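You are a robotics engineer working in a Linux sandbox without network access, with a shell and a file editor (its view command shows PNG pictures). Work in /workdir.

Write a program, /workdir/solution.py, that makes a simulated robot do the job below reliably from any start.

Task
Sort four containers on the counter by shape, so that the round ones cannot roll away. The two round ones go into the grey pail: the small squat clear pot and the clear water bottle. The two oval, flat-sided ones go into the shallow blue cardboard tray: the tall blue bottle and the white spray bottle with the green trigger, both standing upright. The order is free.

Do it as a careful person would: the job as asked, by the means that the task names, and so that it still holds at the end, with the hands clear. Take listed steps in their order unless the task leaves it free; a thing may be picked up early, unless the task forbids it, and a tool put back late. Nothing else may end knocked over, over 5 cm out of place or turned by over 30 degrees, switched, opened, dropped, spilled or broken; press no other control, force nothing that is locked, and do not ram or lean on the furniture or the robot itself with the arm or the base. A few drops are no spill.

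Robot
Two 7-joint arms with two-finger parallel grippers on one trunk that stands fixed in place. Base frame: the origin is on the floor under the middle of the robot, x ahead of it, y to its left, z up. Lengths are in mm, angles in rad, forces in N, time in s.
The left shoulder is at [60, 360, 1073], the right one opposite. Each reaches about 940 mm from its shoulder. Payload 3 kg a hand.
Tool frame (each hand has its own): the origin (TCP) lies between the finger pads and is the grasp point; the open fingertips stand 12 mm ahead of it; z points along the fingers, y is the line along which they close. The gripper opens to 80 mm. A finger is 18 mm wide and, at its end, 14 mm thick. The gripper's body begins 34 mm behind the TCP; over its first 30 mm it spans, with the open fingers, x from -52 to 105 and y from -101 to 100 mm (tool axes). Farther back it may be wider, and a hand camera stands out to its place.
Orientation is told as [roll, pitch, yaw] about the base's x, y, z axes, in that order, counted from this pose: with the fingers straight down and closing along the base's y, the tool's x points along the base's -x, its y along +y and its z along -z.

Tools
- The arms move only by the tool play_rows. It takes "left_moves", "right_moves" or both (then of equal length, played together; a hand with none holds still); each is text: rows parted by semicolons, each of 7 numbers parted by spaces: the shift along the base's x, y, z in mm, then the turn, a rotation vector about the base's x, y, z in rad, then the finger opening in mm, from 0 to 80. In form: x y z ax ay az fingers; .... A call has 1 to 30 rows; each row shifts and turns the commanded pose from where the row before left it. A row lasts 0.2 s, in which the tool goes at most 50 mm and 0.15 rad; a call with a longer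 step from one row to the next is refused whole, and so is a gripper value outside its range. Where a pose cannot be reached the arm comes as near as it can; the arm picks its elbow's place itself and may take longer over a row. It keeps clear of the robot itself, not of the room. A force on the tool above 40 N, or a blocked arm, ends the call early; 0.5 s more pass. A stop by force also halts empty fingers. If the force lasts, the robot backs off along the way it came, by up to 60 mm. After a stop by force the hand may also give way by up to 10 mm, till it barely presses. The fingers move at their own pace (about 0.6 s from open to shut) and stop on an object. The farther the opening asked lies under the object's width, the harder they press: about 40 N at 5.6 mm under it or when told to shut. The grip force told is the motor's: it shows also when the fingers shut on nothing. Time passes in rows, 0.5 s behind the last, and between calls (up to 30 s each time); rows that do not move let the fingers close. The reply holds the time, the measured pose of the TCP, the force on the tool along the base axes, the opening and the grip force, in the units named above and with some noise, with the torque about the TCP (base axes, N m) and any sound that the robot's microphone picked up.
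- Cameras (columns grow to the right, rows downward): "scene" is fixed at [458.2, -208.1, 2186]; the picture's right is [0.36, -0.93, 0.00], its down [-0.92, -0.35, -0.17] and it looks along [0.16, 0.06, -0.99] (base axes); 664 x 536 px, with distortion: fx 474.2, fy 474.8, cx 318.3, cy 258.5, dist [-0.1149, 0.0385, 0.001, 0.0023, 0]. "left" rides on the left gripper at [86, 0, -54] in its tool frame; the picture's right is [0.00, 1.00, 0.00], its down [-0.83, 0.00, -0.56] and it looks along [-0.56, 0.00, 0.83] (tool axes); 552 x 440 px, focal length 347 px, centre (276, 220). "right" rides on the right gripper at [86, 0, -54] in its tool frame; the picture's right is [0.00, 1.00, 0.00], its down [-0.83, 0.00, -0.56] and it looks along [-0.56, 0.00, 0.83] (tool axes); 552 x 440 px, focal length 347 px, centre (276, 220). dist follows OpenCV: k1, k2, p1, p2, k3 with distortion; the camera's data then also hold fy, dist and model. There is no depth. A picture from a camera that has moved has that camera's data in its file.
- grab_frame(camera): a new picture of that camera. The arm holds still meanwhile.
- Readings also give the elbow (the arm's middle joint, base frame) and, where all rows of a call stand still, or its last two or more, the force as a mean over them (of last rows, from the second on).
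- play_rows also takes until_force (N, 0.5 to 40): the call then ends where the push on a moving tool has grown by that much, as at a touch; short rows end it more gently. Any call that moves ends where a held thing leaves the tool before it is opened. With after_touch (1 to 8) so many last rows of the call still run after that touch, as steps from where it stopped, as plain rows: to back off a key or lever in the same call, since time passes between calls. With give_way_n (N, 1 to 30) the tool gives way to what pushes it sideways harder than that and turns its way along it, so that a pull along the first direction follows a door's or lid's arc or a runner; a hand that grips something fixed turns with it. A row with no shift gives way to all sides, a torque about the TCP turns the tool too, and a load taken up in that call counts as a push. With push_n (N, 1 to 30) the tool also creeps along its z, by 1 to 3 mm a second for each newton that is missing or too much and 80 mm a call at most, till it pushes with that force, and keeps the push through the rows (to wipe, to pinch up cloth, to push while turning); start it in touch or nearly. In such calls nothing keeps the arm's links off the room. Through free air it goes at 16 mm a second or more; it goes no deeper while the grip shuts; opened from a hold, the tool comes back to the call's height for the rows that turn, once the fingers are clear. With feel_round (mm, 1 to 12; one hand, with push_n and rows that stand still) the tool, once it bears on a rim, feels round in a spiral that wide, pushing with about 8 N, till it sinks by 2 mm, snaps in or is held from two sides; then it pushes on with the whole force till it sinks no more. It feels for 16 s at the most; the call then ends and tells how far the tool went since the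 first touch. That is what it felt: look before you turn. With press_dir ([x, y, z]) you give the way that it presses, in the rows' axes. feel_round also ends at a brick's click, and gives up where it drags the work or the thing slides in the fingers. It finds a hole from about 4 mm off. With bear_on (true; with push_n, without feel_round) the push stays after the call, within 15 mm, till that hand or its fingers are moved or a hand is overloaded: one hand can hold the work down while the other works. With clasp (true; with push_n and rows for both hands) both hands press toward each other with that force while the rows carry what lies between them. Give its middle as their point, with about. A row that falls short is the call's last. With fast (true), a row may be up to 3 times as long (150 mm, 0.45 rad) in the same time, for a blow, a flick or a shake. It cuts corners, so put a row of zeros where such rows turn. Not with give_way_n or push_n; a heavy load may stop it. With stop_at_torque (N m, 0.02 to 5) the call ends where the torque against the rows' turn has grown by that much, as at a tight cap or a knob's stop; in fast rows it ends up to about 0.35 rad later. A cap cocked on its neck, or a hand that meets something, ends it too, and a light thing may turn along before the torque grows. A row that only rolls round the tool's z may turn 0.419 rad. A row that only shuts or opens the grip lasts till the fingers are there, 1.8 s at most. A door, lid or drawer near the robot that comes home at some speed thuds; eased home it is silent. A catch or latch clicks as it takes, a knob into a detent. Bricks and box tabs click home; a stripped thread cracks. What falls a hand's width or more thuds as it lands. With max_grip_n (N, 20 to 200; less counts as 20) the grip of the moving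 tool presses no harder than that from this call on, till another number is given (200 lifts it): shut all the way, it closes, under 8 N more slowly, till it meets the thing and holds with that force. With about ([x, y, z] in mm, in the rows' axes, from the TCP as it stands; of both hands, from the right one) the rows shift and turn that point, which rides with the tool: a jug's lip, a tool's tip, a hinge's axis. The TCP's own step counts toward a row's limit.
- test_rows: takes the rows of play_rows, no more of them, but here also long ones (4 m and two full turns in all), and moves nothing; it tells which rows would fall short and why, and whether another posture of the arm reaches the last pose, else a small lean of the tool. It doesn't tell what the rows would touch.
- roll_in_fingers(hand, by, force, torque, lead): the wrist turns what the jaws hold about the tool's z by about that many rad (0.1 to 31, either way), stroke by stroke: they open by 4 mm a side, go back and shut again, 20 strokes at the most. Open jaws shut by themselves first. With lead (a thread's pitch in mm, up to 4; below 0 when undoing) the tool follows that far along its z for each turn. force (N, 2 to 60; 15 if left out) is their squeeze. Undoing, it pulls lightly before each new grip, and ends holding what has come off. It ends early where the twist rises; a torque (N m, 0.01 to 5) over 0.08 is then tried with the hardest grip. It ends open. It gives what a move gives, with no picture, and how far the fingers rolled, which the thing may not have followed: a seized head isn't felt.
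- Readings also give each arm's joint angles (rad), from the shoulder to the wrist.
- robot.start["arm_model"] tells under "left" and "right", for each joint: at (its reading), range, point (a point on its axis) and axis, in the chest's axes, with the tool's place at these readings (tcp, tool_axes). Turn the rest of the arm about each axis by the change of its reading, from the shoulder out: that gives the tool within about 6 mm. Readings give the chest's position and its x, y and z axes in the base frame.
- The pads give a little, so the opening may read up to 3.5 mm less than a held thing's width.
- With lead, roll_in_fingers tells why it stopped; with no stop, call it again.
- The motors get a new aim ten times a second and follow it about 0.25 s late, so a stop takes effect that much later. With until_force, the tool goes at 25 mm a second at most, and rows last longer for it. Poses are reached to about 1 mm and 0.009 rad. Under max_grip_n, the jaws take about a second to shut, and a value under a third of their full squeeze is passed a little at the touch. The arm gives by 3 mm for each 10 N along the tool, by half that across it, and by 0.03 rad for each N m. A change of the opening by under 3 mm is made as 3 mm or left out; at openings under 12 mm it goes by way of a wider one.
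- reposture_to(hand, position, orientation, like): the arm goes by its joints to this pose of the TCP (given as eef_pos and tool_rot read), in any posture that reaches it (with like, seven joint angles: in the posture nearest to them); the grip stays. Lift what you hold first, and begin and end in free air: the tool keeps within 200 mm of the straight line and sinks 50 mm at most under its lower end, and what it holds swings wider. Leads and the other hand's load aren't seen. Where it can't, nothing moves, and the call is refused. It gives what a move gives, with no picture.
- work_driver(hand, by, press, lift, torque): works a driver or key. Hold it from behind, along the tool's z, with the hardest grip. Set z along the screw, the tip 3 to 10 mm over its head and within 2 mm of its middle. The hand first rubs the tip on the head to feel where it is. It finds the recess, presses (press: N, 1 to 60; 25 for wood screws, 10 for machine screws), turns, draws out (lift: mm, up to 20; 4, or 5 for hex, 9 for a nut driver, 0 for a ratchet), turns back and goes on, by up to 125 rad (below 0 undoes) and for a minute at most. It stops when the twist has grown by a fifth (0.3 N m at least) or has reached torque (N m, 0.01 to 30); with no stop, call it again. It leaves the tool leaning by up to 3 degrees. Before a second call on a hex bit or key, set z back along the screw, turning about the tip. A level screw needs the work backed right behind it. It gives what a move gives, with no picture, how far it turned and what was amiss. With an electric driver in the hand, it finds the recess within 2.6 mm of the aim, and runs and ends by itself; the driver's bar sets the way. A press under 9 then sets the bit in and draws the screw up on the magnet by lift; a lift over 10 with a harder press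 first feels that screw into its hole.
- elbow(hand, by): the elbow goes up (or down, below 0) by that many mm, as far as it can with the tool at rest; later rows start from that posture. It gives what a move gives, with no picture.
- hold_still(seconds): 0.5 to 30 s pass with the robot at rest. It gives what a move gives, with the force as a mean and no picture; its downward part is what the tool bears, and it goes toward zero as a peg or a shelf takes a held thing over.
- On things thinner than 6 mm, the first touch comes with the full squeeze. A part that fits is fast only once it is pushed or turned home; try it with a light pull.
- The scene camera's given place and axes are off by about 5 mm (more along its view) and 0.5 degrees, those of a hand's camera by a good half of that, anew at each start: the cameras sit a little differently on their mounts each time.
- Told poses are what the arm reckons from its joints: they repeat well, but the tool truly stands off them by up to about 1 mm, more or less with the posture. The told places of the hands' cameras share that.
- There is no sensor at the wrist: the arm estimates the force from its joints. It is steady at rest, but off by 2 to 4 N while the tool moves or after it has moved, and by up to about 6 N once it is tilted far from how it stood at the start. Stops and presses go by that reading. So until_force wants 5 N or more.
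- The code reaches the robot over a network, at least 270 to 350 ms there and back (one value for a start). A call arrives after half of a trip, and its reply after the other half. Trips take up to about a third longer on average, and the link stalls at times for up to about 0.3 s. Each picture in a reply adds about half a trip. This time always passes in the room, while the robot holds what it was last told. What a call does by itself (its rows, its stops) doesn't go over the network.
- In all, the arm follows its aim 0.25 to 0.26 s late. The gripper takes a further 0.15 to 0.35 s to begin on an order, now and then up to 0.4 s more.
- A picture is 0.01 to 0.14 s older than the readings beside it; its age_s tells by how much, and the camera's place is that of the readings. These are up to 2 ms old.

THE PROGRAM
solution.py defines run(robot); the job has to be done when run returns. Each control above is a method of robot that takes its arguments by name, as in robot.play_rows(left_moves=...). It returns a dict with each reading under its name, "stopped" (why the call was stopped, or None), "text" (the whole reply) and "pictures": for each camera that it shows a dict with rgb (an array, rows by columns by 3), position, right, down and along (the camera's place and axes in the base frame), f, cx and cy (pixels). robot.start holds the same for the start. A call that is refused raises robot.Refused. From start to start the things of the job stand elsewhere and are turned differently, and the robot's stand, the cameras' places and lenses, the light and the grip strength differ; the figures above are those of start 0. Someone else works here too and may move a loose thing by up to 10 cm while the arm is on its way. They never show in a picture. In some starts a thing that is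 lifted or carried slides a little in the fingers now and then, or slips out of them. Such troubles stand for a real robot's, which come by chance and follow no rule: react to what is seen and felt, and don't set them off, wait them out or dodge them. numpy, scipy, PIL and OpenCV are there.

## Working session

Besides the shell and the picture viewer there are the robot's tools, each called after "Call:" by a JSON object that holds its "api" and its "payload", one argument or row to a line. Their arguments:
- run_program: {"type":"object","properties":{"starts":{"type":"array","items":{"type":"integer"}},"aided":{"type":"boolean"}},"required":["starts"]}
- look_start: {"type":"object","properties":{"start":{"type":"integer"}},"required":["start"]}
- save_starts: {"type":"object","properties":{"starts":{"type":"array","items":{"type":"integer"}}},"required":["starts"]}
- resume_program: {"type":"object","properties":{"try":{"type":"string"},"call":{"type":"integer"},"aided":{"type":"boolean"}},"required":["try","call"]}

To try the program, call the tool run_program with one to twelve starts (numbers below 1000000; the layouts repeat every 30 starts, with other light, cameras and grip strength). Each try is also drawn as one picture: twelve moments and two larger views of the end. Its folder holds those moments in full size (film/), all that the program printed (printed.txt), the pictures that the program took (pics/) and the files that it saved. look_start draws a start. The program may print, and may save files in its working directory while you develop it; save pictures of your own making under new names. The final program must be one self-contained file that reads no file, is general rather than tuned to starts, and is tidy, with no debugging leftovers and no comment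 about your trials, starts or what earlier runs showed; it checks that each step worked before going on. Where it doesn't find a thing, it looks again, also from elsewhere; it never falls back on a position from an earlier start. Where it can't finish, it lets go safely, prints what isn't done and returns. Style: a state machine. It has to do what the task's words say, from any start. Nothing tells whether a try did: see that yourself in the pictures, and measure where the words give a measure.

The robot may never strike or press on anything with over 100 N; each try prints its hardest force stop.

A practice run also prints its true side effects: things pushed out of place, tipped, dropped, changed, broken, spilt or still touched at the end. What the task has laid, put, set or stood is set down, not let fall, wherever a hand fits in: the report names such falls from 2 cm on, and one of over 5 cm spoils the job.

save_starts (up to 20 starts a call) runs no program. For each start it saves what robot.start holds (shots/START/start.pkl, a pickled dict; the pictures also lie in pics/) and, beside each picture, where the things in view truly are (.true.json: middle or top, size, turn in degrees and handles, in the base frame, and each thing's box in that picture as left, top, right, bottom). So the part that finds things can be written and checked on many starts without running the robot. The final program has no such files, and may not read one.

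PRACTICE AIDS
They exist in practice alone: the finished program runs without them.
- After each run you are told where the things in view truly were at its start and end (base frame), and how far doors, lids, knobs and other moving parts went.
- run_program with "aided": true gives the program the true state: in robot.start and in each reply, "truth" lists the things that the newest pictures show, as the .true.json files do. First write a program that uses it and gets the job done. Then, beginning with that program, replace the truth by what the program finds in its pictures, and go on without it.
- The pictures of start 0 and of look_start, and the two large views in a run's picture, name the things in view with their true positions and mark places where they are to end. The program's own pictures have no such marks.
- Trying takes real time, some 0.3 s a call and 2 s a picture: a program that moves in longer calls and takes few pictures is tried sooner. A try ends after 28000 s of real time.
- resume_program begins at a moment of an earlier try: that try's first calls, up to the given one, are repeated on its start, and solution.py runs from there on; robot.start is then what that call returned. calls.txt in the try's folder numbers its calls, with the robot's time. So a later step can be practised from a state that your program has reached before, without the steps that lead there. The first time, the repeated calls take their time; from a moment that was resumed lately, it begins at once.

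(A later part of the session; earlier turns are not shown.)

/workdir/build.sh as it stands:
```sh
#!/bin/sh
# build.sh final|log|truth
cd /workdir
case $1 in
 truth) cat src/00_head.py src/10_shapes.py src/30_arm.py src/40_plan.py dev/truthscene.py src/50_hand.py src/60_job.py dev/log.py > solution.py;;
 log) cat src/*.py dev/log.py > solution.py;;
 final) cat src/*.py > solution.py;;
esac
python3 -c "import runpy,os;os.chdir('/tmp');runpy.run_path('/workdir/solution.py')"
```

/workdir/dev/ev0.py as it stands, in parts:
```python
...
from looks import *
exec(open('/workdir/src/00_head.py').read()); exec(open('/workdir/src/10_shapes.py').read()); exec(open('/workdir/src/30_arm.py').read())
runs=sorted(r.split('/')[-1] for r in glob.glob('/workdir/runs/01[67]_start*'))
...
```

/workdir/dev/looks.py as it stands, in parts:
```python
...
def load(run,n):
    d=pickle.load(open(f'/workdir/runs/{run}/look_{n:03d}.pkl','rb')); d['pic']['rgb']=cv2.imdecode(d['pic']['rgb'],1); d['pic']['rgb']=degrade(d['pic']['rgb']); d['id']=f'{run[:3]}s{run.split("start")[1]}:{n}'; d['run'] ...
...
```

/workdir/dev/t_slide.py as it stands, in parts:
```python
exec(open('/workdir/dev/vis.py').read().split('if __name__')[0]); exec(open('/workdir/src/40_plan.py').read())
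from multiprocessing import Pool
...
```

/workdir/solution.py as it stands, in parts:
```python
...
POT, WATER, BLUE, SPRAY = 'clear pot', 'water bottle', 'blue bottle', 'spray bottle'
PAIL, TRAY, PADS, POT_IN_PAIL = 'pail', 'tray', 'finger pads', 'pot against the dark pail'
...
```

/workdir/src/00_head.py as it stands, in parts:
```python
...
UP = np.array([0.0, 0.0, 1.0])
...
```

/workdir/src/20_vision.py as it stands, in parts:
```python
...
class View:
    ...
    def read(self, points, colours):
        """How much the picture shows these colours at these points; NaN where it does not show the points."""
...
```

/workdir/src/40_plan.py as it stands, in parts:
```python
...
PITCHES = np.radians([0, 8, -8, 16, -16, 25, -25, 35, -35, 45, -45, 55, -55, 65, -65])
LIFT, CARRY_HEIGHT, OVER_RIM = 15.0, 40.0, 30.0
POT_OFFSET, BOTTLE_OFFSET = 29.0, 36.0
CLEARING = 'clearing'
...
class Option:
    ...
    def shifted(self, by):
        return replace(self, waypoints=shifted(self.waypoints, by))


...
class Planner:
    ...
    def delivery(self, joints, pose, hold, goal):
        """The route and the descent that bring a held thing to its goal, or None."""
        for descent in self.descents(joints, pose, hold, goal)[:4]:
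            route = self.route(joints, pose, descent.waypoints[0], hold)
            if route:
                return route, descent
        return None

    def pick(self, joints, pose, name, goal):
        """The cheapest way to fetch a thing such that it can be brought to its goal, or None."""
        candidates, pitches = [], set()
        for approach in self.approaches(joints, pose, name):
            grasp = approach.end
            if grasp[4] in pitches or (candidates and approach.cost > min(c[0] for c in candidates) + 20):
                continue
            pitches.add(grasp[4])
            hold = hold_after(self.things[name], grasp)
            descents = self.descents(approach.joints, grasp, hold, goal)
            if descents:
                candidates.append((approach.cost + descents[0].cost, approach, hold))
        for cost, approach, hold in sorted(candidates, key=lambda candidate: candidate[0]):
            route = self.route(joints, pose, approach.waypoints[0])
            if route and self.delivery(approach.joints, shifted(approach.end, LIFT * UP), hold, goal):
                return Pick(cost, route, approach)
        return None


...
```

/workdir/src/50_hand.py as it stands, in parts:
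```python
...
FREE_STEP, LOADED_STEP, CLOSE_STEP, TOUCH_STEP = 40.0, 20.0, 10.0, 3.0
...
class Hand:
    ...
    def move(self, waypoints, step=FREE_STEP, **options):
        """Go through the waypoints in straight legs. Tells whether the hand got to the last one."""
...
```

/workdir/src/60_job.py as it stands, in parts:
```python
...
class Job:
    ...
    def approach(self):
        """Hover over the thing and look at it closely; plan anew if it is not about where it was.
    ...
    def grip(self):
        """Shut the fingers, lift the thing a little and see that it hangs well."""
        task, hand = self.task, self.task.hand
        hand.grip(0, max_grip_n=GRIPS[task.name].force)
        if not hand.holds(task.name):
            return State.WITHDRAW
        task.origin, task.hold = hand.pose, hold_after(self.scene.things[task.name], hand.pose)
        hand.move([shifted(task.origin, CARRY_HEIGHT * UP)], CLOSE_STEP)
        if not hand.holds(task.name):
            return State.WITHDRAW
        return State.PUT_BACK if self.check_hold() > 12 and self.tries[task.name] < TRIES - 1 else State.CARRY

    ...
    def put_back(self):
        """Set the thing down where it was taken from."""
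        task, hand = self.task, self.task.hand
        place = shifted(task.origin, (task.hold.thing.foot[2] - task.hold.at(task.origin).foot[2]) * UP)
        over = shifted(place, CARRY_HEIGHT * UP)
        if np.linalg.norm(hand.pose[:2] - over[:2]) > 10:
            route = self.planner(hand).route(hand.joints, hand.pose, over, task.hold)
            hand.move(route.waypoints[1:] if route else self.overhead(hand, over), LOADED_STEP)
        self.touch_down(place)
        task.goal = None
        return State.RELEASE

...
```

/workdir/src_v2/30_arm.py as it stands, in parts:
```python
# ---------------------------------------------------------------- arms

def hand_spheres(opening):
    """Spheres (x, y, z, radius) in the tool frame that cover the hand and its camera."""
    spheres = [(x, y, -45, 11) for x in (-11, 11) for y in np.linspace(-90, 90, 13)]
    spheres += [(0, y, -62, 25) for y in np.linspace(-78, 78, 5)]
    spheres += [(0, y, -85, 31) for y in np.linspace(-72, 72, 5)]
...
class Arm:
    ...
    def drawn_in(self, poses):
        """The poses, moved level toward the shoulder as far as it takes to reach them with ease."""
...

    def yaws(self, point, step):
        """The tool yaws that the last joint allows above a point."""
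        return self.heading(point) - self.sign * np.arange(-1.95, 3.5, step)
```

Call:
{"api": "run_program", "payload": {
  "starts": [70,71,72,73,74,75,76,77,78,79,90,91],
  "aided": true
}}

```text
start 70: the program ran to its end; ended at 283 s after 130 calls; force stops 0; side effects: none; picture: runs/028_start70/film.png
truly, at the start (base frame, mm): spray bottle middle [974.0, -208.0, 1050.0], turned 22.0 degrees; painting set box top [705.0, -550.0, 918.0], turned -169.0 degrees; fabric softener middle [603.0, -241.0, 1046.0], turned 131.0 degrees; touch-up pot middle [779.0, 64.0, 925.0], turned 84.0 degrees; water bottle middle [918.0, 82.0, 1021.0], turned -146.0 degrees; lid middle [603.0, -241.0, 1163.0], turned 131.0 degrees
truly, at the end (base frame, mm): spray bottle middle [580.0, -568.0, 1087.0], turned 8.0 degrees; painting set box top [705.0, -550.0, 918.0], turned -169.0 degrees; fabric softener middle [785.0, -529.0, 1083.0], turned 117.0 degrees; water bottle middle [623.0, 105.0, 1045.0], turned -148.0 degrees; spray bottle trigger middle [544.0, -573.0, 1177.0], turned to -0.0 degrees (shut 0.0, open 20.0); lid middle [785.0, -529.0, 1200.0], turned 117.0 degrees; lid middle [623.0, 105.0, 1148.0], turned -148.0 degrees
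truly, parts that move: spray bottle trigger turns from 0 (shut) to 20 (open) degrees: -0 at the start, -0 to -0 on the way, -0 at the end; peninsula top drawer slides from 0 (shut) to 400 (open) mm: 0 at the start, 0 to 0 on the way, 0 at the end
Done: the pot and the water bottle are in the pail, the two oval bottles stand in the tray.
 | blR23 acgydrv | spR178 acgydrv | clR192 acgydrv | waL29 acgydrv []
{'cl': ([-19.0, 3.0, 14.0], 0), 'wa': ([-18.0, -3.0, 130.0], 0)}

start 71: the program ran to its end; ended at 268 s after 123 calls; force stops 0; side effects: none; picture: runs/028_start71/film.png
truly, at the start (base frame, mm): spray bottle middle [770.0, -311.0, 1050.0], turned -97.0 degrees; painting set box top [705.0, -550.0, 918.0], turned -169.0 degrees; fabric softener middle [592.0, -142.0, 1046.0], turned -81.0 degrees; touch-up pot middle [604.0, 39.0, 925.0], turned -56.0 degrees; pail grey top [667.0, 224.0, 919.0], turned 149.0 degrees; water bottle middle [856.0, 92.0, 1021.0], turned 174.0 degrees; lid middle [592.0, -142.0, 1163.0], turned -81.0 degrees; spray bottle trigger middle [775.0, -274.0, 1140.0], turned to -0.0 degrees (shut 0.0, open 20.0); paint pail middle [667.0, 224.0, 998.0], turned 149.0 degrees
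truly, at the end (base frame, mm): spray bottle middle [586.0, -566.0, 1087.0], turned -98.0 degrees; painting set box top [705.0, -550.0, 918.0], turned -169.0 degrees; fabric softener middle [783.0, -530.0, 1083.0], turned -103.0 degrees; touch-up pot middle [694.0, 243.0, 950.0], turned -81.0 degrees; water bottle middle [637.0, 215.0, 1025.0], turned 176.0 degrees; spray bottle trigger middle [591.0, -529.0, 1177.0], turned to -0.0 degrees (shut 0.0, open 20.0); lid middle [637.0, 215.0, 1129.0], turned 176.0 degrees; lid middle [783.0, -530.0, 1200.0], turned -103.0 degrees
truly, parts that move: spray bottle trigger turns from 0 (shut) to 20 (open) degrees: -0 at the start, -0 to -0 on the way, -0 at the end; peninsula top drawer slides from 0 (shut) to 400 (open) mm: 0 at the start, 0 to 0 on the way, 0 at the end; dishwasher rinse button slides from 0 (shut) to 3 (open) mm: -0 at the start, -0 to -0 on the way, -0 at the end
Done: the pot and the water bottle are in the pail, the two oval bottles stand in the tray.
 | blR24 acgydrv | spR10 acgydrv | clL20 acgydrv | waL25 acgydrv []
{'cl': ([27.0, 19.0, 35.0], 79), 'wa': ([-30.0, -9.0, 110.0], 0)}

start 72: the program ran to its end; ended at 302 s after 141 calls; force stops 0; side effects: none; picture: runs/028_start72/film.png
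truly, at the start (base frame, mm): spray bottle middle [785.0, -194.0, 1050.0], turned -55.0 degrees; painting set box top [555.0, -550.0, 918.0], turned -169.0 degrees; fabric softener middle [428.0, -174.0, 1046.0], turned 118.0 degrees; touch-up pot middle [636.0, 130.0, 925.0], turned 108.0 degrees; pail grey top [608.0, 279.0, 919.0], turned -173.0 degrees; water bottle middle [622.0, 9.0, 1021.0], turned 9.0 degrees; lid middle [428.0, -174.0, 1163.0], turned 118.0 degrees; lid middle [622.0, 9.0, 1125.0], turned 9.0 degrees; spray bottle trigger middle [763.0, -164.0, 1140.0], turned to -0.0 degrees (shut 0.0, open 20.0)
truly, at the end (base frame, mm): spray bottle middle [439.0, -566.0, 1087.0], turned -57.0 degrees; painting set box top [555.0, -550.0, 918.0], turned -169.0 degrees; fabric softener middle [652.0, -526.0, 1083.0], turned 117.0 degrees; touch-up pot middle [624.0, 304.0, 929.0], turned 101.0 degrees; water bottle middle [590.0, 250.0, 1025.0], turned 5.0 degrees; spray bottle trigger middle [420.0, -535.0, 1177.0], turned to -0.0 degrees (shut 0.0, open 20.0); lid middle [652.0, -526.0, 1200.0], turned 117.0 degrees; lid middle [590.0, 250.0, 1129.0], turned 5.0 degrees
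truly, parts that move: spray bottle trigger turns from 0 (shut) to 20 (open) degrees: -0 at the start, -0 to -0 on the way, -0 at the end; wall anchor case lid turns from 0 (shut) to 120 (open) degrees: -0 at the start, -0 to -0 on the way, -0 at the end
Done: the pot and the water bottle are in the pail, the two oval bottles stand in the tray.
 | blR6 acgydrv | spR26 acgydrv | waR148 acgydrv | clL80 acgydrv | waL15 acgydrv []
{'cl': ([16.0, 25.0, 14.0], 0), 'wa': ([-18.0, -29.0, 110.0], 0)}

start 73: the program ran to its end; ended at 261 s after 120 calls; force stops 0; side effects: none; picture: runs/028_start73/film.png
truly, at the start (base frame, mm): spray bottle middle [888.0, -264.0, 1050.0], turned 96.0 degrees; painting set box top [655.0, -600.0, 918.0], turned -169.0 degrees; fabric softener middle [567.0, -281.0, 1046.0], turned 177.0 degrees; touch-up pot middle [520.0, -75.0, 925.0], turned -56.0 degrees; water bottle middle [789.0, 13.0, 1021.0], turned 26.0 degrees; lid middle [567.0, -281.0, 1163.0], turned 177.0 degrees; lid middle [789.0, 13.0, 1125.0], turned 26.0 degrees; paint pail middle [679.0, 233.0, 998.0], turned 77.0 degrees; spray bottle trigger middle [892.0, -300.0, 1140.0], turned to -0.0 degrees (shut 0.0, open 20.0)
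truly, at the end (base frame, mm): spray bottle middle [563.0, -613.0, 1087.0], turned 137.0 degrees; painting set box top [655.0, -600.0, 918.0], turned -169.0 degrees; fabric softener middle [756.0, -580.0, 1083.0], turned 177.0 degrees; water bottle middle [696.0, 235.0, 1045.0], turned 26.0 degrees; spray bottle trigger middle [589.0, -638.0, 1177.0], turned to -0.0 degrees (shut 0.0, open 20.0); lid middle [696.0, 234.0, 1148.0], turned 26.0 degrees; lid middle [756.0, -580.0, 1200.0], turned 177.0 degrees
truly, parts that move: spray bottle trigger turns from 0 (shut) to 20 (open) degrees: -0 at the start, -0 to -0 on the way, -0 at the end; dishwasher rinse button slides from 0 (shut) to 3 (open) mm: -0 at the start, -0 to -0 on the way, -0 at the end; dishwasher start button slides from 0 (shut) to 3 (open) mm: -0 at the start, -0 to -0 on the way, -0 at the end; peninsula top drawer slides from 0 (shut) to 400 (open) mm: 0 at the start, 0 to 0 on the way, 0 at the end; wall anchor case lid turns from 0 (shut) to 120 (open) degrees: -0 at the start, -0 to -0 on the way, -0 at the end
Done: the pot and the water bottle are in the pail, the two oval bottles stand in the tray.
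 | blR15 acgydrv | spR130 acgydrv | clL13 acgydrv | waL13 acgydrv []
{'cl': ([17.0, 1.0, 14.0], 0), 'wa': ([17.0, 2.0, 130.0], 0)}

start 74: the program ran to its end; ended at 331 s after 156 calls; force stops 0; side effects: none; picture: runs/028_start74/film.png
truly, at the start (base frame, mm): spray bottle middle [766.0, -340.0, 1050.0], turned 73.0 degrees; painting set box top [705.0, -600.0, 918.0], turned -169.0 degrees; fabric softener middle [606.0, -365.0, 1046.0], turned 15.0 degrees; touch-up pot middle [587.0, -13.0, 925.0], turned 145.0 degrees; pail grey top [677.0, 180.0, 919.0], turned 126.0 degrees; water bottle middle [728.0, 5.0, 1021.0], turned 53.0 degrees; lid middle [606.0, -365.0, 1163.0], turned 15.0 degrees; spray bottle trigger middle [756.0, -375.0, 1140.0], turned to -0.0 degrees (shut 0.0, open 20.0)
truly, at the end (base frame, mm): spray bottle middle [576.0, -617.0, 1087.0], turned 78.0 degrees; painting set box top [705.0, -600.0, 918.0], turned -169.0 degrees; fabric softener middle [774.0, -574.0, 1083.0], turned 12.0 degrees; touch-up pot middle [700.0, 194.0, 929.0], turned 154.0 degrees; pail grey top [675.0, 178.0, 919.0], turned 127.0 degrees; water bottle middle [644.0, 163.0, 1025.0], turned 49.0 degrees; lid middle [644.0, 163.0, 1129.0], turned 49.0 degrees; lid middle [774.0, -575.0, 1200.0], turned 12.0 degrees
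truly, parts that move: spray bottle trigger turns from 0 (shut) to 20 (open) degrees: -0 at the start, -0 to -0 on the way, -0 at the end; dishwasher rinse button slides from 0 (shut) to 3 (open) mm: -0 at the start, -0 to -0 on the way, -0 at the end; peninsula top drawer slides from 0 (shut) to 400 (open) mm: 0 at the start, 0 to 0 on the way, 0 at the end
Done: the pot and the water bottle are in the pail, the two oval bottles stand in the tray.
 | blR18 acgydrv | spR9 acgW | spR9 acgPrv | spR9 acgydrv | clL19 acgydrv | waL21 acgydrv ['t108 grip and): the held thing left the tool; the comma']
{'cl': ([25.0, 16.0, 14.0], 0), 'wa': ([-31.0, -15.0, 110.0], 0)}

start 75: the program ran to its end; ended at 292 s after 140 calls; force stops 0; side effects: none; picture: runs/028_start75/film.png
truly, at the start (base frame, mm): spray bottle middle [948.0, -198.0, 1050.0], turned 27.0 degrees; painting set box top [655.0, -600.0, 918.0], turned -169.0 degrees; fabric softener middle [646.0, -352.0, 1046.0], turned -132.0 degrees; touch-up pot middle [583.0, -54.0, 925.0], turned -9.0 degrees; water bottle middle [684.0, 3.0, 1021.0], turned -59.0 degrees; lid middle [646.0, -352.0, 1163.0], turned -132.0 degrees; lid middle [684.0, 3.0, 1125.0], turned -59.0 degrees; paint pail middle [583.0, 163.0, 998.0], turned 107.0 degrees
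truly, at the end (base frame, mm): spray bottle middle [527.0, -617.0, 1087.0], turned 32.0 degrees; painting set box top [655.0, -600.0, 918.0], turned -169.0 degrees; fabric softener middle [729.0, -576.0, 1083.0], turned -141.0 degrees; touch-up pot middle [610.0, 155.0, 929.0], turned -6.0 degrees; water bottle middle [549.0, 176.0, 1025.0], turned -50.0 degrees; spray bottle trigger middle [496.0, -636.0, 1177.0], turned to -0.0 degrees (shut 0.0, open 20.0); lid middle [549.0, 176.0, 1129.0], turned -50.0 degrees; lid middle [729.0, -576.0, 1200.0], turned -141.0 degrees
truly, parts that move: spray bottle trigger turns from 0 (shut) to 20 (open) degrees: -0 at the start, -0 to -0 on the way, -0 at the end; dishwasher rinse button slides from 0 (shut) to 3 (open) mm: -0 at the start, -0 to -0 on the way, -0 at the end; peninsula top drawer slides from 0 (shut) to 400 (open) mm: 0 at the start, 0 to 0 on the way, 0 at the end; dishwasher start button slides from 0 (shut) to 3 (open) mm: -0 at the start, -0 to -0 on the way, -0 at the end
Done: the pot and the water bottle are in the pail, the two oval bottles stand in the tray.
 | blR12 acgydrv | spR114 acgyPrv | spR114 acgydrv | clL38 acgydrv | waL11 acgydrv []
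{'cl': ([30.0, -8.0, 14.0], 0), 'wa': ([-31.0, 13.0, 110.0], 0)}

start 76: the program ran to its end; ended at 274 s after 124 calls; force stops 0; side effects: none; picture: runs/028_start76/film.png
truly, at the start (base frame, mm): spray bottle middle [824.0, -354.0, 1050.0], turned -17.0 degrees; painting set box top [705.0, -600.0, 918.0], turned -169.0 degrees; fabric softener middle [618.0, -266.0, 1046.0], turned -112.0 degrees; touch-up pot middle [593.0, -75.0, 925.0], turned 138.0 degrees; pail grey top [696.0, 92.0, 919.0], turned -177.0 degrees; water bottle middle [898.0, 35.0, 1021.0], turned -15.0 degrees; lid middle [618.0, -266.0, 1163.0], turned -112.0 degrees; paint pail middle [696.0, 92.0, 998.0], turned -177.0 degrees; spray bottle trigger middle [788.0, -344.0, 1140.0], turned to -0.0 degrees (shut 0.0, open 20.0)
truly, at the end (base frame, mm): spray bottle middle [771.0, -580.0, 1087.0], turned -12.0 degrees; painting set box top [705.0, -600.0, 918.0], turned -169.0 degrees; fabric softener middle [578.0, -618.0, 1083.0], turned -111.0 degrees; touch-up pot middle [727.0, 89.0, 929.0], turned 147.0 degrees; pail grey top [694.0, 92.0, 919.0], turned -178.0 degrees; water bottle middle [660.0, 91.0, 1025.0], turned -2.0 degrees; lid middle [578.0, -618.0, 1200.0], turned -111.0 degrees; spray bottle trigger middle [735.0, -572.0, 1177.0], turned to -0.0 degrees (shut 0.0, open 20.0)
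truly, parts that move: spray bottle trigger turns from 0 (shut) to 20 (open) degrees: -0 at the start, -0 to -0 on the way, -0 at the end; dishwasher rinse button slides from 0 (shut) to 3 (open) mm: -0 at the start, -0 to -0 on the way, -0 at the end; dishwasher start button slides from 0 (shut) to 3 (open) mm: -0 at the start, -0 to -0 on the way, -0 at the end; dishwasher cancel button slides from 0 (shut) to 3 (open) mm: -0 at the start, -0 to -0 on the way, -0 at the end; peninsula top drawer slides from 0 (shut) to 400 (open) mm: 0 at the start, 0 to 0 on the way, 0 at the end
Done: the pot and the water bottle are in the pail, the two oval bottles stand in the tray.
 | spR22 acgydrv | blR1 acgydrv | clL19 acacgydrv | waL50 acgydrv []
{'cl': ([33.0, -3.0, 14.0], 0), 'wa': ([-34.0, -1.0, 110.0], 0)}

start 77: the program ran to its end; ended at 278 s after 130 calls; force stops 0; side effects: none; picture: runs/028_start77/film.png
truly, at the start (base frame, mm): spray bottle middle [635.0, -354.0, 1050.0], turned 52.0 degrees; painting set box top [655.0, -600.0, 918.0], turned -169.0 degrees; fabric softener middle [513.0, -249.0, 1046.0], turned -78.0 degrees; touch-up pot middle [518.0, -79.0, 925.0], turned -112.0 degrees; pail grey top [635.0, 144.0, 919.0], turned -88.0 degrees; water bottle middle [863.0, 28.0, 1021.0], turned -126.0 degrees; lid middle [513.0, -249.0, 1163.0], turned -78.0 degrees; spray bottle trigger middle [613.0, -383.0, 1140.0], turned to -0.0 degrees (shut 0.0, open 20.0); paint pail middle [635.0, 144.0, 998.0], turned -88.0 degrees
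truly, at the end (base frame, mm): spray bottle middle [530.0, -618.0, 1087.0], turned 47.0 degrees; painting set box top [655.0, -600.0, 918.0], turned -169.0 degrees; fabric softener middle [731.0, -578.0, 1083.0], turned -82.0 degrees; touch-up pot middle [652.0, 135.0, 929.0], turned -121.0 degrees; pail grey top [635.0, 144.0, 919.0], turned -88.0 degrees; water bottle middle [661.0, 131.0, 1045.0], turned -121.0 degrees; spray bottle trigger middle [505.0, -645.0, 1177.0], turned to -0.0 degrees (shut 0.0, open 20.0); lid middle [731.0, -578.0, 1200.0], turned -82.0 degrees; lid middle [662.0, 131.0, 1148.0], turned -121.0 degrees
truly, parts that move: spray bottle trigger turns from 0 (shut) to 20 (open) degrees: -0 at the start, -0 to -0 on the way, -0 at the end; dishwasher rinse button slides from 0 (shut) to 3 (open) mm: -0 at the start, -0 to -0 on the way, -0 at the end; dishwasher start button slides from 0 (shut) to 3 (open) mm: -0 at the start, -0 to -0 on the way, -0 at the end; dishwasher cancel button slides from 0 (shut) to 3 (open) mm: -0 at the start, -0 to -0 on the way, -0 at the end; peninsula top drawer slides from 0 (shut) to 400 (open) mm: 0 at the start, 0 to 0 on the way, 0 at the end
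Done: the pot and the water bottle are in the pail, the two oval bottles stand in the tray.
 | blR12 acgydrv | spR7 acgydrv | clL15 ac | clL14 acgydrv | waL18 acgydrv []
{'cl': ([17.0, -9.0, 14.0], 0), 'wa': ([26.0, -13.0, 130.0], 0)}

start 78: the program ran to its end; ended at 269 s after 120 calls; force stops 0; side effects: none; picture: runs/028_start78/film.png
truly, at the start (base frame, mm): spray bottle middle [890.0, -164.0, 1050.0], turned 99.0 degrees; painting set box top [655.0, -550.0, 918.0], turned -169.0 degrees; fabric softener middle [529.0, -153.0, 1046.0], turned 71.0 degrees; touch-up pot middle [524.0, 113.0, 925.0], turned -120.0 degrees; pail grey top [680.0, 276.0, 919.0], turned -162.0 degrees; water bottle middle [784.0, 71.0, 1021.0], turned -19.0 degrees; lid middle [529.0, -153.0, 1163.0], turned 71.0 degrees; lid middle [784.0, 71.0, 1125.0], turned -19.0 degrees
truly, at the end (base frame, mm): spray bottle middle [539.0, -573.0, 1087.0], turned 126.0 degrees; painting set box top [655.0, -550.0, 918.0], turned -169.0 degrees; fabric softener middle [736.0, -531.0, 1083.0], turned 73.0 degrees; touch-up pot middle [714.0, 272.0, 929.0], turned -112.0 degrees; pail grey top [680.0, 276.0, 919.0], turned -162.0 degrees; water bottle middle [650.0, 279.0, 1025.0], turned -17.0 degrees; spray bottle trigger middle [560.0, -603.0, 1177.0], turned to -0.0 degrees (shut 0.0, open 20.0); lid middle [650.0, 279.0, 1129.0], turned -17.0 degrees; lid middle [736.0, -531.0, 1200.0], turned 73.0 degrees
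truly, parts that move: spray bottle trigger turns from 0 (shut) to 20 (open) degrees: -0 at the start, -0 to -0 on the way, -0 at the end; peninsula top drawer slides from 0 (shut) to 400 (open) mm: 0 at the start, 0 to 0 on the way, 0 at the end
Done: the pot and the water bottle are in the pail, the two oval bottles stand in the tray.
 | blR12 acgydrv | spR173 acgydrv | clL14 acgydrv | waL16 acgydrv []
{'cl': ([34.0, -4.0, 14.0], 0), 'wa': ([-30.0, 3.0, 110.0], 0)}

start 79: the program ran to its end; ended at 256 s after 122 calls; force stops 0; side effects: none; picture: runs/028_start79/film.png
truly, at the start (base frame, mm): spray bottle middle [627.0, -194.0, 1050.0], turned -167.0 degrees; painting set box top [705.0, -600.0, 918.0], turned -169.0 degrees; fabric softener middle [698.0, -312.0, 1046.0], turned -159.0 degrees; touch-up pot middle [739.0, -35.0, 925.0], turned -85.0 degrees; pail grey top [629.0, 148.0, 919.0], turned 14.0 degrees; water bottle middle [863.0, 6.0, 1021.0], turned -151.0 degrees; lid middle [698.0, -312.0, 1163.0], turned -159.0 degrees; spray bottle trigger middle [663.0, -186.0, 1140.0], turned to -0.0 degrees (shut 0.0, open 20.0)
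truly, at the end (base frame, mm): spray bottle middle [800.0, -575.0, 1087.0], turned -176.0 degrees; painting set box top [705.0, -600.0, 918.0], turned -169.0 degrees; fabric softener middle [584.0, -617.0, 1083.0], turned -151.0 degrees; touch-up pot middle [660.0, 127.0, 948.0], turned -103.0 degrees; water bottle middle [597.0, 164.0, 1025.0], turned -160.0 degrees; lid middle [584.0, -617.0, 1200.0], turned -151.0 degrees; lid middle [597.0, 164.0, 1129.0], turned -160.0 degrees
truly, parts that move: spray bottle trigger turns from 0 (shut) to 20 (open) degrees: -0 at the start, -0 to -0 on the way, -0 at the end; peninsula top drawer slides from 0 (shut) to 400 (open) mm: 0 at the start, 0 to 0 on the way, 0 at the end
Done: the pot and the water bottle are in the pail, the two oval bottles stand in the tray.
 | spR20 acgydrv | blR2 acgydrv | clL33 acgydrv | waL30 acgydrv []
{'cl': ([36.0, -23.0, 33.0], 51), 'wa': ([-27.0, 14.0, 110.0], 0)}

start 90: the program ran to its end; ended at 261 s after 120 calls; force stops 0; side effects: none; picture: runs/028_start90/film.png
truly, at the start (base frame, mm): spray bottle middle [948.0, -264.0, 1050.0], turned 59.0 degrees; painting set box top [705.0, -600.0, 918.0], turned -169.0 degrees; fabric softener middle [777.0, -322.0, 1046.0], turned -163.0 degrees; touch-up pot middle [618.0, -39.0, 925.0], turned -170.0 degrees; water bottle middle [771.0, -20.0, 1021.0], turned 99.0 degrees; lid middle [777.0, -322.0, 1163.0], turned -163.0 degrees
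truly, at the end (base frame, mm): spray bottle middle [586.0, -621.0, 1087.0], turned 19.0 degrees; painting set box top [705.0, -600.0, 918.0], turned -169.0 degrees; fabric softener middle [766.0, -585.0, 1083.0], turned -169.0 degrees; water bottle middle [685.0, 226.0, 1025.0], turned 101.0 degrees; lid middle [685.0, 226.0, 1129.0], turned 101.0 degrees; lid middle [766.0, -585.0, 1200.0], turned -169.0 degrees
truly, parts that move: spray bottle trigger turns from 0 (shut) to 20 (open) degrees: -0 at the start, -0 to -0 on the way, -0 at the end; dishwasher rinse button slides from 0 (shut) to 3 (open) mm: -0 at the start, -0 to -0 on the way, -0 at the end; peninsula top drawer slides from 0 (shut) to 400 (open) mm: 0 at the start, 0 to 0 on the way, 0 at the end; dishwasher start button slides from 0 (shut) to 3 (open) mm: -0 at the start, -0 to -0 on the way, -0 at the end
Done: the pot and the water bottle are in the pail, the two oval bottles stand in the tray.
 | blR29 acgydrv | spR173 acgydrv | clL15 acgydrv | waL22 acgydrv []
{'cl': ([26.0, -17.0, 14.0], 0), 'wa': ([-29.0, 16.0, 110.0], 0)}

start 91: the program ran to its end; ended at 266 s after 127 calls; force stops 0; side effects: none; picture: runs/028_start91/film.png
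truly, at the start (base frame, mm): spray bottle middle [817.0, -336.0, 1050.0], turned -173.0 degrees; painting set box top [705.0, -550.0, 918.0], turned -169.0 degrees; fabric softener middle [594.0, -245.0, 1046.0], turned -120.0 degrees; touch-up pot middle [613.0, 97.0, 925.0], turned -64.0 degrees; water bottle middle [759.0, 78.0, 1021.0], turned 96.0 degrees; lid middle [594.0, -245.0, 1163.0], turned -120.0 degrees; lid middle [759.0, 78.0, 1125.0], turned 96.0 degrees
truly, at the end (base frame, mm): spray bottle middle [783.0, -527.0, 1087.0], turned -173.0 degrees; painting set box top [705.0, -550.0, 918.0], turned -169.0 degrees; fabric softener middle [585.0, -566.0, 1083.0], turned -118.0 degrees; touch-up pot middle [649.0, 369.0, 929.0], turned -88.0 degrees; water bottle middle [618.0, 311.0, 1025.0], turned 98.0 degrees; lid middle [585.0, -566.0, 1200.0], turned -118.0 degrees; lid middle [618.0, 311.0, 1129.0], turned 98.0 degrees
truly, parts that move: spray bottle trigger turns from 0 (shut) to 20 (open) degrees: -0 at the start, -0 to -0 on the way, -0 at the end; peninsula top drawer slides from 0 (shut) to 400 (open) mm: 0 at the start, 0 to 0 on the way, 0 at the end; wall anchor case lid turns from 0 (shut) to 120 (open) degrees: -0 at the start, -0 to -0 on the way, -0 at the end
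Done: the pot and the water bottle are in the pail, the two oval bottles stand in the tray.
 | spR15 acgydrv | blR1 acgydrv | clL14 acgydrv | waL20 acgydrv []
{'cl': ([14.0, 29.0, 14.0], 0), 'wa': ([-17.0, -29.0, 110.0], 0)}
```

```bash
cd /workdir && export OMP_NUM_THREADS=1; python3 dev/stats.py 028; awk '/^grip spray/{f=1} f' runs/028_start75/log.txt | cut -c1-150 | head -24; echo ....; awk '/^approach clear/{f=1} f' runs/028_start77/log.txt | cut -c1-150 | head -24
```

```text
start70: S6 bl1/-4 w7/-0 sp0/0 w7/-0 cl1 w1 wa0 w1 cpu54
start71: bl1/5 w5/-0 sp1/0 w5/-0 cl1 w1 v11x1 S2{cl: 11} wa1 w1 S2{cl: 11} cpu51
start72: bl1/-2 w6/0 sp3/-0 w6/0 wa1 w1 cl2 w2 wa1 w2 cpu68
start73: bl2/-5 w6/-1 sp3/0 w6/-1 cl1 w2 wa1 w2 cpu49
start74: bl2/4 w14/0 sp1/1 <SLIP grip> sp0/0 sp0/0 w14/0 cl0 w6 wa0 w6 cpu57
start75: bl1/5 w10/0 sp1/-0 w10/0! sp2/-0 w10/0 cl1 w2 wa1 w2 cpu54
start76: sp1/-0 w10/-0 bl1/4 w10/-0 <clo cl moved 63 t0> cl1! cl1 w2 wa3 w2 cpu57
start77: bl1/-1 w9/0 sp2/-1 w9/0 <clo cl moved 98 t0> cl98! cl0 w4 wa1 w4 cpu57
start78: bl0/5 w5/-0 sp0/2 w5/-0 cl0 w2 wa0 w2 S2{cl: 9} cpu52
start79: sp1/-1 w7/-0 bl1/4 w7/-0 cl1 w2 wa1 w2 S2{cl: 9} cpu51
start90: bl2/4 w3/-0 sp0/-1 w3/-0 cl0 w2 wa1 w2 cpu51
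start91: S6 sp1/-0 w9/-0 bl1/4 w9/-0 cl0 w5 wa0 w5 cpu59
grip spray bottle tray
   45 t100 right [938.0, -202.0, 1173.6] F [-0.2, -2.7, 0.6] o 23.9 30.1  
   46 t102 right [935.9, -201.8, 1203.8] F [0.0, -2.7, -8.1] o 23.9 30.1  
      truth spray bottle [ 950. -197.  915.] -> [ 947. -197.  944.] yaw -153 tilt 0
   47 look 19 right
  -> CARRY cpu 0.2  tr 10/0 pa 2 bl 1/4 sp 3/-0 wa 3 cl 3
carry spray bottle tray
  -> PUT_BACK cpu 0.0  tr 10/0 pa 2 bl 1/4 sp 3/-0 wa 3 cl 3
put_back spray bottle tray
   48 t104 right [938.5, -202.4, 1198.6] F [-0.1, -1.7, -8.8] o 23.9 30.3  
      truth spray bottle [ 947. -197.  944.] -> [ 951. -197.  940.] yaw -154 tilt 0
   49 t107 right [937.8, -202.5, 1173.7] F [1.4, -0.9, -6.2] o 23.9 30.0 stopped in row 12 (right hand): the force on the tool changed by as much as w
      truth spray bottle [ 951. -197.  940.] -> [ 950. -197.  915.] yaw -154 tilt 0
  -> RELEASE cpu 0.0  tr 10/0 pa 2 bl 1/4 sp 0/1 wa 3 cl 3
release spray bottle None
   50 t109 right [937.7, -201.8, 1174.2] F [0.9, -2.2, -0.6] o 80.0 0.1  
   51 t111 right [897.2, -222.1, 1257.0] F [1.1, -1.8, -1.6] o 80.0 0.1  
  -> VERIFY cpu 0.0  tr 10/0 pa 2 bl 1/4 sp 1/-0 wa 3 cl 3
verify spray bottle None
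   52 t112 right [897.5, -222.1, 1257.4] F [0.8, -1.3, -2.5] o 80.0 0.0  
   53 look 20 right
  -> SURVEY cpu 0.2  tr 10/0 pa 2 bl 1/4 sp 1/-0 wa 3 cl 3
survey spray bottle None
   54 t117 right [430.7, -399.9, 1379.8] F [0.6, -1.9, -0.3] o 80.0 0.0  
....
approach clear pot pail
   68 t149 left [517.4, -81.1, 1027.1] F [0.9, -1.8, -0.1] o 79.9 0.0  
   69 look 28 left
  -> CLOSE_IN cpu 0.3  tr 9/0 pa 4 bl 0/-0 sp 2/0 wa 3 cl 1
close_in clear pot pail
   70 t154 left [516.6, -80.4, 967.3] F [1.1, -0.2, 1.0] o 79.9 0.1  
      truth clear pot [518. -79. 915.] -> [ 577. -157.  915.] yaw -115 tilt 0
   71 look 29 left
   72 t157 left [517.2, -80.0, 1026.6] F [0.9, -1.6, -1.3] o 79.9 0.1  
   73 look 30 left
  -> SURVEY cpu 0.8  tr 9/0 pa 4 bl 0/-0 sp 2/0 wa 3 cl 98
survey clear pot pail
   74 t162 left [430.3, 400.3, 1380.3] F [1.3, -0.6, -0.6] o 79.9 0.0  
   75 look 31 left
   76 look 32 right
  -> CHOOSE cpu 1.1  tr 9/0 pa 4 bl 0/-0 sp 2/0 wa 3 cl 5
choose clear pot pail
  -> APPROACH cpu 7.2  tr 9/0 pa 4 bl 0/-0 sp 2/0 wa 3 cl 5
  grasp [ 5.7567e+02 -1.6201e+02  9.3200e+02 -6.7000e-01  0.0000e+00]
approach clear pot pail
   77 t176 left [577.0, -162.2, 1026.4] F [-0.1, -0.4, -0.7] o 79.9 0.0  
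   78 look 33 left
  -> CLOSE_IN cpu 0.4  tr 9/0 pa 4 bl 0/-0 sp 2/0 wa 3 cl 0
close_in clear pot pail
```

```bash
cd /workdir && python3 - <<'E'
p='src/30_arm.py'; s=open(p).read()
s=s.replace('''    def yaws(self, point, step):''','''    def lifting(self, grasp):
        """The two poses by which the hand lifts a thing: just off its ground, and high enough to carry it."""
        return shifted(grasp, CARRY_HEIGHT / 3 * UP), self.drawn_in(shifted(grasp, CARRY_HEIGHT * UP))

    def yaws(self, point, step):''')
s=s.replace('''# ---------------------------------------------------------------- arms

''','''# ---------------------------------------------------------------- arms

CARRY_HEIGHT = 40.0


''')
open(p,'w').write(s)
p='src/40_plan.py'; s=open(p).read()
s=s.replace("LIFT, CARRY_HEIGHT, OVER_RIM = 15.0, 40.0, 30.0\nPOT_OFFSET, BOTTLE_OFFSET = 29.0, 36.0","OVER_RIM, POT_OFFSET, BOTTLE_OFFSET = 30.0, 29.0, 36.0")
s=s.replace("self.delivery(approach.joints, shifted(approach.end, LIFT * UP), hold, goal)","self.delivery(approach.joints, self.arm.lifting(approach.end)[-1], hold, goal)")
open(p,'w').write(s)
p='src/60_job.py'; s=open(p).read()
s=s.replace("hand.move([shifted(task.origin, CARRY_HEIGHT * UP)], CLOSE_STEP)","hand.move(hand.arm.lifting(task.origin), CLOSE_STEP)")
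s=s.replace("over = shifted(place, CARRY_HEIGHT * UP)","over = hand.arm.lifting(place)[-1]")
open(p,'w').write(s)
E
grep -n LIFT src/*.py; cat dev/mock.py | head -120; sed -n 1,60p dev/plan_test.py; cat dev/world.py | head -60
```

```text
"""kinematic mock robot for smoke tests of the truth build: python3 dev/mock.py start [seed]"""
import sys,os,runpy,numpy as np
sys.path.insert(0,'/workdir/dev'); from truth import truth,start
from scipy.spatial.transform import Rotation
os.makedirs('/tmp/mock',exist_ok=True); os.chdir('/tmp/mock')
G=runpy.run_path('/workdir/solution.py'); globals().update({k:v for k,v in G.items() if not k.startswith('__')})
exec(open('/workdir/dev/world.py').read())
PAILS[6]=(715,190)
INV={SPRAY:'spray bottle',BLUE:'fabric softener',WATER:'water bottle',POT:'touch-up pot',PAIL:'paint pail',TRAY:'painting set box'}
class Mock:
    class Refused(Exception): pass
    def __init__(s,i,rng=None):
        s.r=dict(start(i)); s.w=world(i); s.arms={h:Arm(h,s.r) for h in('left','right')}; s.held={}; s.rng=rng
        if rng is not None: s.shuffle()
        s.r['truth']=s.truth(); s.start=dict(s.r)
    def shuffle(s):
        n=s.rng.choice([POT,WATER,BLUE,SPRAY]); R={POT:33,WATER:32,BLUE:56,SPRAY:56,PAIL:82}
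        while True:
            a=s.rng.uniform(0,7); f=s.w[n].foot+s.rng.uniform(50,100)*np.array([np.cos(a),np.sin(a),0])
            if all(np.linalg.norm(f-s.w[m].foot)>R[n]+R[m]+15 for m in R if m!=n) and abs(s.w[TRAY].to_own(f)[1])>110+R[n]+10 and s.w[TRAY].foot[0]-170+R[n]<f[0]<1000: break
        print('moved',n,np.round(s.w[n].foot),np.round(f)); s.w[n]=replace(s.w[n],foot=f)
    def truth(s):
        out=[]
        for n,t in s.w.items():
            if n==TRAY: out.append(dict(name=INV[n],top=list(t.foot),yaw=np.degrees(t.yaw))); continue
            p=t.foot+(3*t.axes[:,0] if n==SPRAY else 0)
            out.append(dict(name=INV[n],centre=list(p),yaw=np.degrees(t.yaw+np.pi*(n==SPRAY)),tilt=0,foot_top_z=[t.foot[2],0]))
        return out
    def ground(s,t): return COUNTER+(4 if is_inside(t,s.w[PAIL]) else 37 if is_inside(t,s.w[TRAY]) else 0)
    def play_rows(s,left_moves=None,right_moves=None,until_force=None,max_grip_n=None):
        h='left' if left_moves else 'right'; rows=np.array([r.split() for r in (left_moves or right_moves).split(';')],float); r=s.r=dict(s.r); r['stopped']=None
        if len(rows)>30 or np.linalg.norm(rows[:,:3],axis=1).max()>50 or np.linalg.norm(rows[:,3:6],axis=1).max()>0.15: raise s.Refused('rows')
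        p=np.array(r[h+'_eef_pos']); R=Rotation.from_euler('xyz',r[h+'_tool_rot']); q=np.array(r[h+'_joint angles'])
        for row in rows:
            p=p+row[:3]; R=Rotation.from_rotvec(row[3:6])*R; A=R.as_matrix()@FINGERS_DOWN
            yaw=np.arctan2(-A[0,1],A[1,1]); z=turn('z',-yaw)@A[:,2]; pose=np.array([*p,yaw,np.arctan2(z[0],-z[2])])
            c,room=s.arms[h].follow(q,np.array([[pose,pose]])); q=c[0,-1]
            if room[0]<0: print('   OUT OF REACH',h,np.round(pose,2),room)
            if row[6]>0:
                if h in s.held: t=s.w[s.held.pop(h).thing.name]; s.w[t.name]=replace(t,foot=np.r_[t.foot[:2],s.ground(t)])
                r[h+'_opening']=row[6]
            elif h not in s.held:
                r[h+'_opening']=0
                for n in CONTAINER:
                    if np.linalg.norm(s.w[n].to_base((0,0,GRIPS[n].heights[0]))-p)<32: s.held[h]=hold_after(s.w[n],pose); r[h+'_opening']=GRIPS[n].width
            if h in s.held:
                t=s.held[h].at(pose); s.w[t.name]=t
                if until_force and t.foot[2]<s.ground(t): r['stopped']='as much as was asked'; break
        r.update({h+'_eef_pos':np.round(p,1).tolist(),h+'_tool_rot':R.as_euler('xyz').tolist(),h+'_joint angles':q.tolist(),'truth':s.truth(),'t':r['t']+0.2*len(rows)+0.8})
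        return r
    def grab_frame(s,camera): return dict(pictures={camera:dict(rgb=np.zeros((2,2,3),np.uint8))},truth=s.truth())
for a in sys.argv[1:]:
    i,*seed=map(int,a.split(':')); print('==',a,flush=True); TRUE.clear(); G['run'](Mock(i,np.random.default_rng(seed[0]) if seed else None))
import time,sys
def home_joints(arm,s):
    p=np.array([*s[arm.side+'_eef_pos'],0,0.])
    c,r=arm.follow(np.array(s[arm.side+'_joint angles']),sampled(chained(p,arm.home)))
    return c[0,-1]
for i in [int(a) for a in sys.argv[1:]]:
    s=start(i); w=world(i); arms=[Arm(x,s) for x in ('left','right')]; q={a.side:home_joints(a,s) for a in arms}
    line=f'{i} '; t=time.time()
    for name in (BLUE,SPRAY,POT,WATER):
        for arm in (arms if CONTAINER[name]==PAIL else arms[::-1]):
            P=Planner(arm,w); r=P.pick(q[arm.side],arm.home,name,CONTAINER[name])
            if r: break
        if r is None:
            line+=f'| {name} NONE '; continue
        ap=r.approach; hold=hold_after(w[name],ap.end); rt,de=P.delivery(ap.joints,shifted(ap.end,LIFT*UP),hold,CONTAINER[name])
        g=ap.end; th=hold.at(de.end)
        line+='| %s %s c%.0f z%.0f y%.0f p%.0f '%(name[:2],arm.side[0],r.cost,w[name].to_own(g[:3])[2],*np.degrees(g[3:]))
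        if CONTAINER[name]==PAIL: line+='off%.0f h%.0f '%(np.linalg.norm((th.foot-w[PAIL].foot)[:2]),th.foot[2]-919)
        if name==POT: th=replace(th,foot=np.r_[th.foot[:2],919])
        w=dict(w); w[name]=th
    print(line,'%.0fs'%(time.time()-t),flush=True)
from truth import truth,start
NAMES={'spray bottle':SPRAY,'fabric softener':BLUE,'water bottle':WATER,'touch-up pot':POT,'paint pail':PAIL,'pail grey':PAIL,'painting set box':TRAY}
def things_of(items):
    out={}
    for t in items:
        n=NAMES.get(t['name'])
        if n is None: continue
        p=np.array(t.get('centre',t.get('top')),float); yaw=np.radians(t['yaw'])
        z=t['foot_top_z'][0] if 'foot_top_z' in t else COUNTER
        foot=np.array([p[0],p[1],z])
        if n==SPRAY:
            yaw=wrapped(yaw+np.pi); foot[:2]-=3*np.array([np.cos(yaw),np.sin(yaw)])
        if n==TRAY: yaw=wrapped(yaw,np.pi); foot[2]=COUNTER
        out[n]=Thing(n,foot,yaw)
    return out
PAILS={15:(586,165),18:(690,260)}
def world(i):
    w=things_of(truth(i).values())
    if PAIL not in w: w[PAIL]=Thing(PAIL,np.array([*PAILS[i],COUNTER]))
    return w
```

```bash
cd /workdir && cat dev/base.py; cat > dev/layouts.py <<'E'
import glob,pickle,re,numpy as np,runpy,os
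os.chdir('/tmp'); G=runpy.run_path('/workdir/solution.py'); globals().update({k:v for k,v in G.items() if not k.startswith('__')})
L={}
for d in sorted(glob.glob('/workdir/runs/0[12]*_start*')):
    s=int(d.split('start')[1])%30
    if s in L: continue
    w={}
    for f in sorted(glob.glob(d+'/look_*.pkl'))[:30]:
        try: k=pickle.load(open(f,'rb'))
        except Exception: break
        for n,t in k.get('truth',{}).items(): w.setdefault(n,t)
        if len(w)==6: L[s]=w; break
pickle.dump(L,open('/workdir/dev/layouts.pkl','wb'))
for s in sorted(L):
    w=L[s]; t=w[TRAY][0]
    print(s,'tray',t[:2].round(),' '.join('%s %4.0f %4.0f'%(n[:2],*(w[n][0]-t+(705,-600,0))[:2]) for n in (SPRAY,BLUE,POT,WATER,PAIL)))
E
./build.sh log; python3 dev/layouts.py
```

```text
import numpy as np, cv2, pickle
from scipy.spatial.transform import Rotation as Rot
R0=np.diag([-1.,1.,-1.])
def rot_of(rpy): return Rot.from_euler('xyz',rpy).as_matrix()@R0
def rpy_of(R): return Rot.from_matrix(R@R0).as_euler('xyz')
def rv(v): return Rot.from_rotvec(v).as_matrix()
def tool_R(head,tilt,spin):
    """tool leaning by tilt toward heading head, spun about its own z."""
    return rv([0,0,head])@rv([0,-tilt,0])@rv([0,0,spin])@R0
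class Bot:
    def __init__(s,robot):
        s.r=robot; s.last=robot.start; s.open={'left':80,'right':80}; s.n=0
    def pose(s,h): return np.array(s.last[h+'_eef_pos']),rot_of(s.last[h+'_tool_rot'])
    def rows(s,h,p,R=None,grip=None,step=40,astep=0.12):
        p0,Ra=s.pose(h)
        if R is None: R=Ra
        if grip is not None: s.open[h]=grip
        d=np.array(p)-p0; w=Rot.from_matrix(R@Ra.T).as_rotvec()
        n=int(max(1,np.ceil(np.linalg.norm(d)/step),np.ceil(np.linalg.norm(w)/astep)))
        return [' '.join('%.4f'%v for v in [*(d/n),*(w/n),s.open[h]])]*n
    def move(s,h,p,R=None,grip=None,step=40,astep=0.12,**kw):
        rows=s.rows(h,p,R,grip,step,astep)
        for i in range(0,len(rows),30):
            s.last=s.r.play_rows(**{h+'_moves':';'.join(rows[i:i+30])},**kw)
            if s.last['stopped']: print('STOP',s.last['stopped']); break
        q,Rq=s.pose(h)
        print(h,'t',s.last['t'],'to',np.round(p),'err',np.round(q-p,1),None if R is None else np.round(Rot.from_matrix(Rq@R.T).magnitude(),3),'q',s.last[h+'_joint angles'],'F',s.last[h+'_force'],'open',s.last[h+'_opening'],s.last[h+'_finger_force'],list(s.last.get('pictures',{})))
        return s.last
    def grip(s,h,g,**kw):
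        s.open[h]=g
        s.last=s.r.play_rows(**{h+'_moves':'0 0 0 0 0 0 %.1f'%g},**kw)
        print(h,'grip',g,'->',s.last[h+'_opening'],s.last[h+'_finger_force'],s.last['stopped'],s.last[h+'_force'])
    def shot(s,c,name=None):
        o=s.r.grab_frame(camera=c); s.n+=1
        pickle.dump({'pic':o['pictures'][c],'truth':o.get('truth'),'last':{k:v for k,v in s.last.items() if k not in('pictures',)}},open('shot_%02d_%s.pkl'%(s.n,name or c),'wb'))
        return o
0 tray [ 705. -600.] sp  950 -261 bl  777 -322 cl  618  -39 wa  771  -20 pa  715  210
1 tray [ 705. -550.] sp  814 -386 bl  594 -295 cl  613   47 wa  759   28 pa  638  296
2 tray [ 655. -600.] sp  976 -277 bl  591 -334 cl  718   49 wa  600   12 pa  621  297
3 tray [ 755. -600.] sp  825 -372 bl  668 -384 cl  643 -168 wa  660   11 pa  714  185
4 tray [ 655. -650.] sp  940 -185 bl  620 -207 cl  626   18 wa  805  -27 pa  645  299
5 tray [ 705. -650.] sp  820 -386 bl  582 -290 cl  571  135 wa  613   14 pa  728  180
6 tray [ 705. -600.] sp  788 -358 bl  664 -364 cl  562  -91 wa  870   37 pa  709  167
7 tray [ 555. -550.] sp 1042 -269 bl  841 -328 cl  629  -49 wa  932   36 pa  649  265
8 tray [ 655. -600.] sp  825 -358 bl  684 -325 cl  616 -165 wa  603   37 pa  667  191
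9 tray [ 705. -600.] sp  795 -357 bl  583 -287 cl  582  -55 wa  925   40 pa  701  341
10 tray [ 705. -550.] sp  977 -257 bl  603 -291 cl  779   14 wa  918   32 pa  641   58
11 tray [ 705. -550.] sp  770 -364 bl  592 -192 cl  604  -11 wa  856   42 pa  667  174
12 tray [ 555. -550.] sp  937 -246 bl  578 -224 cl  786   80 wa  772  -41 pa  758  229
13 tray [ 655. -600.] sp  938 -261 bl  617 -281 cl  570  -75 wa  839   13 pa  729  233
14 tray [ 705. -600.] sp  767 -336 bl  606 -365 cl  587  -13 wa  728    5 pa  677  180
15 tray [ 655. -600.] sp 1001 -197 bl  696 -352 cl  633  -54 wa  734    3 pa  633  163
16 tray [ 705. -600.] sp  827 -355 bl  618 -266 cl  593  -75 wa  898   35 pa  696   92
17 tray [ 655. -600.] sp  687 -352 bl  563 -249 cl  568  -79 wa  913   28 pa  685  144
18 tray [ 655. -550.] sp  940 -212 bl  579 -203 cl  574   63 wa  834   21 pa  730  226
19 tray [ 705. -600.] sp  624 -195 bl  698 -312 cl  739  -35 wa  863    6 pa  629  148
```

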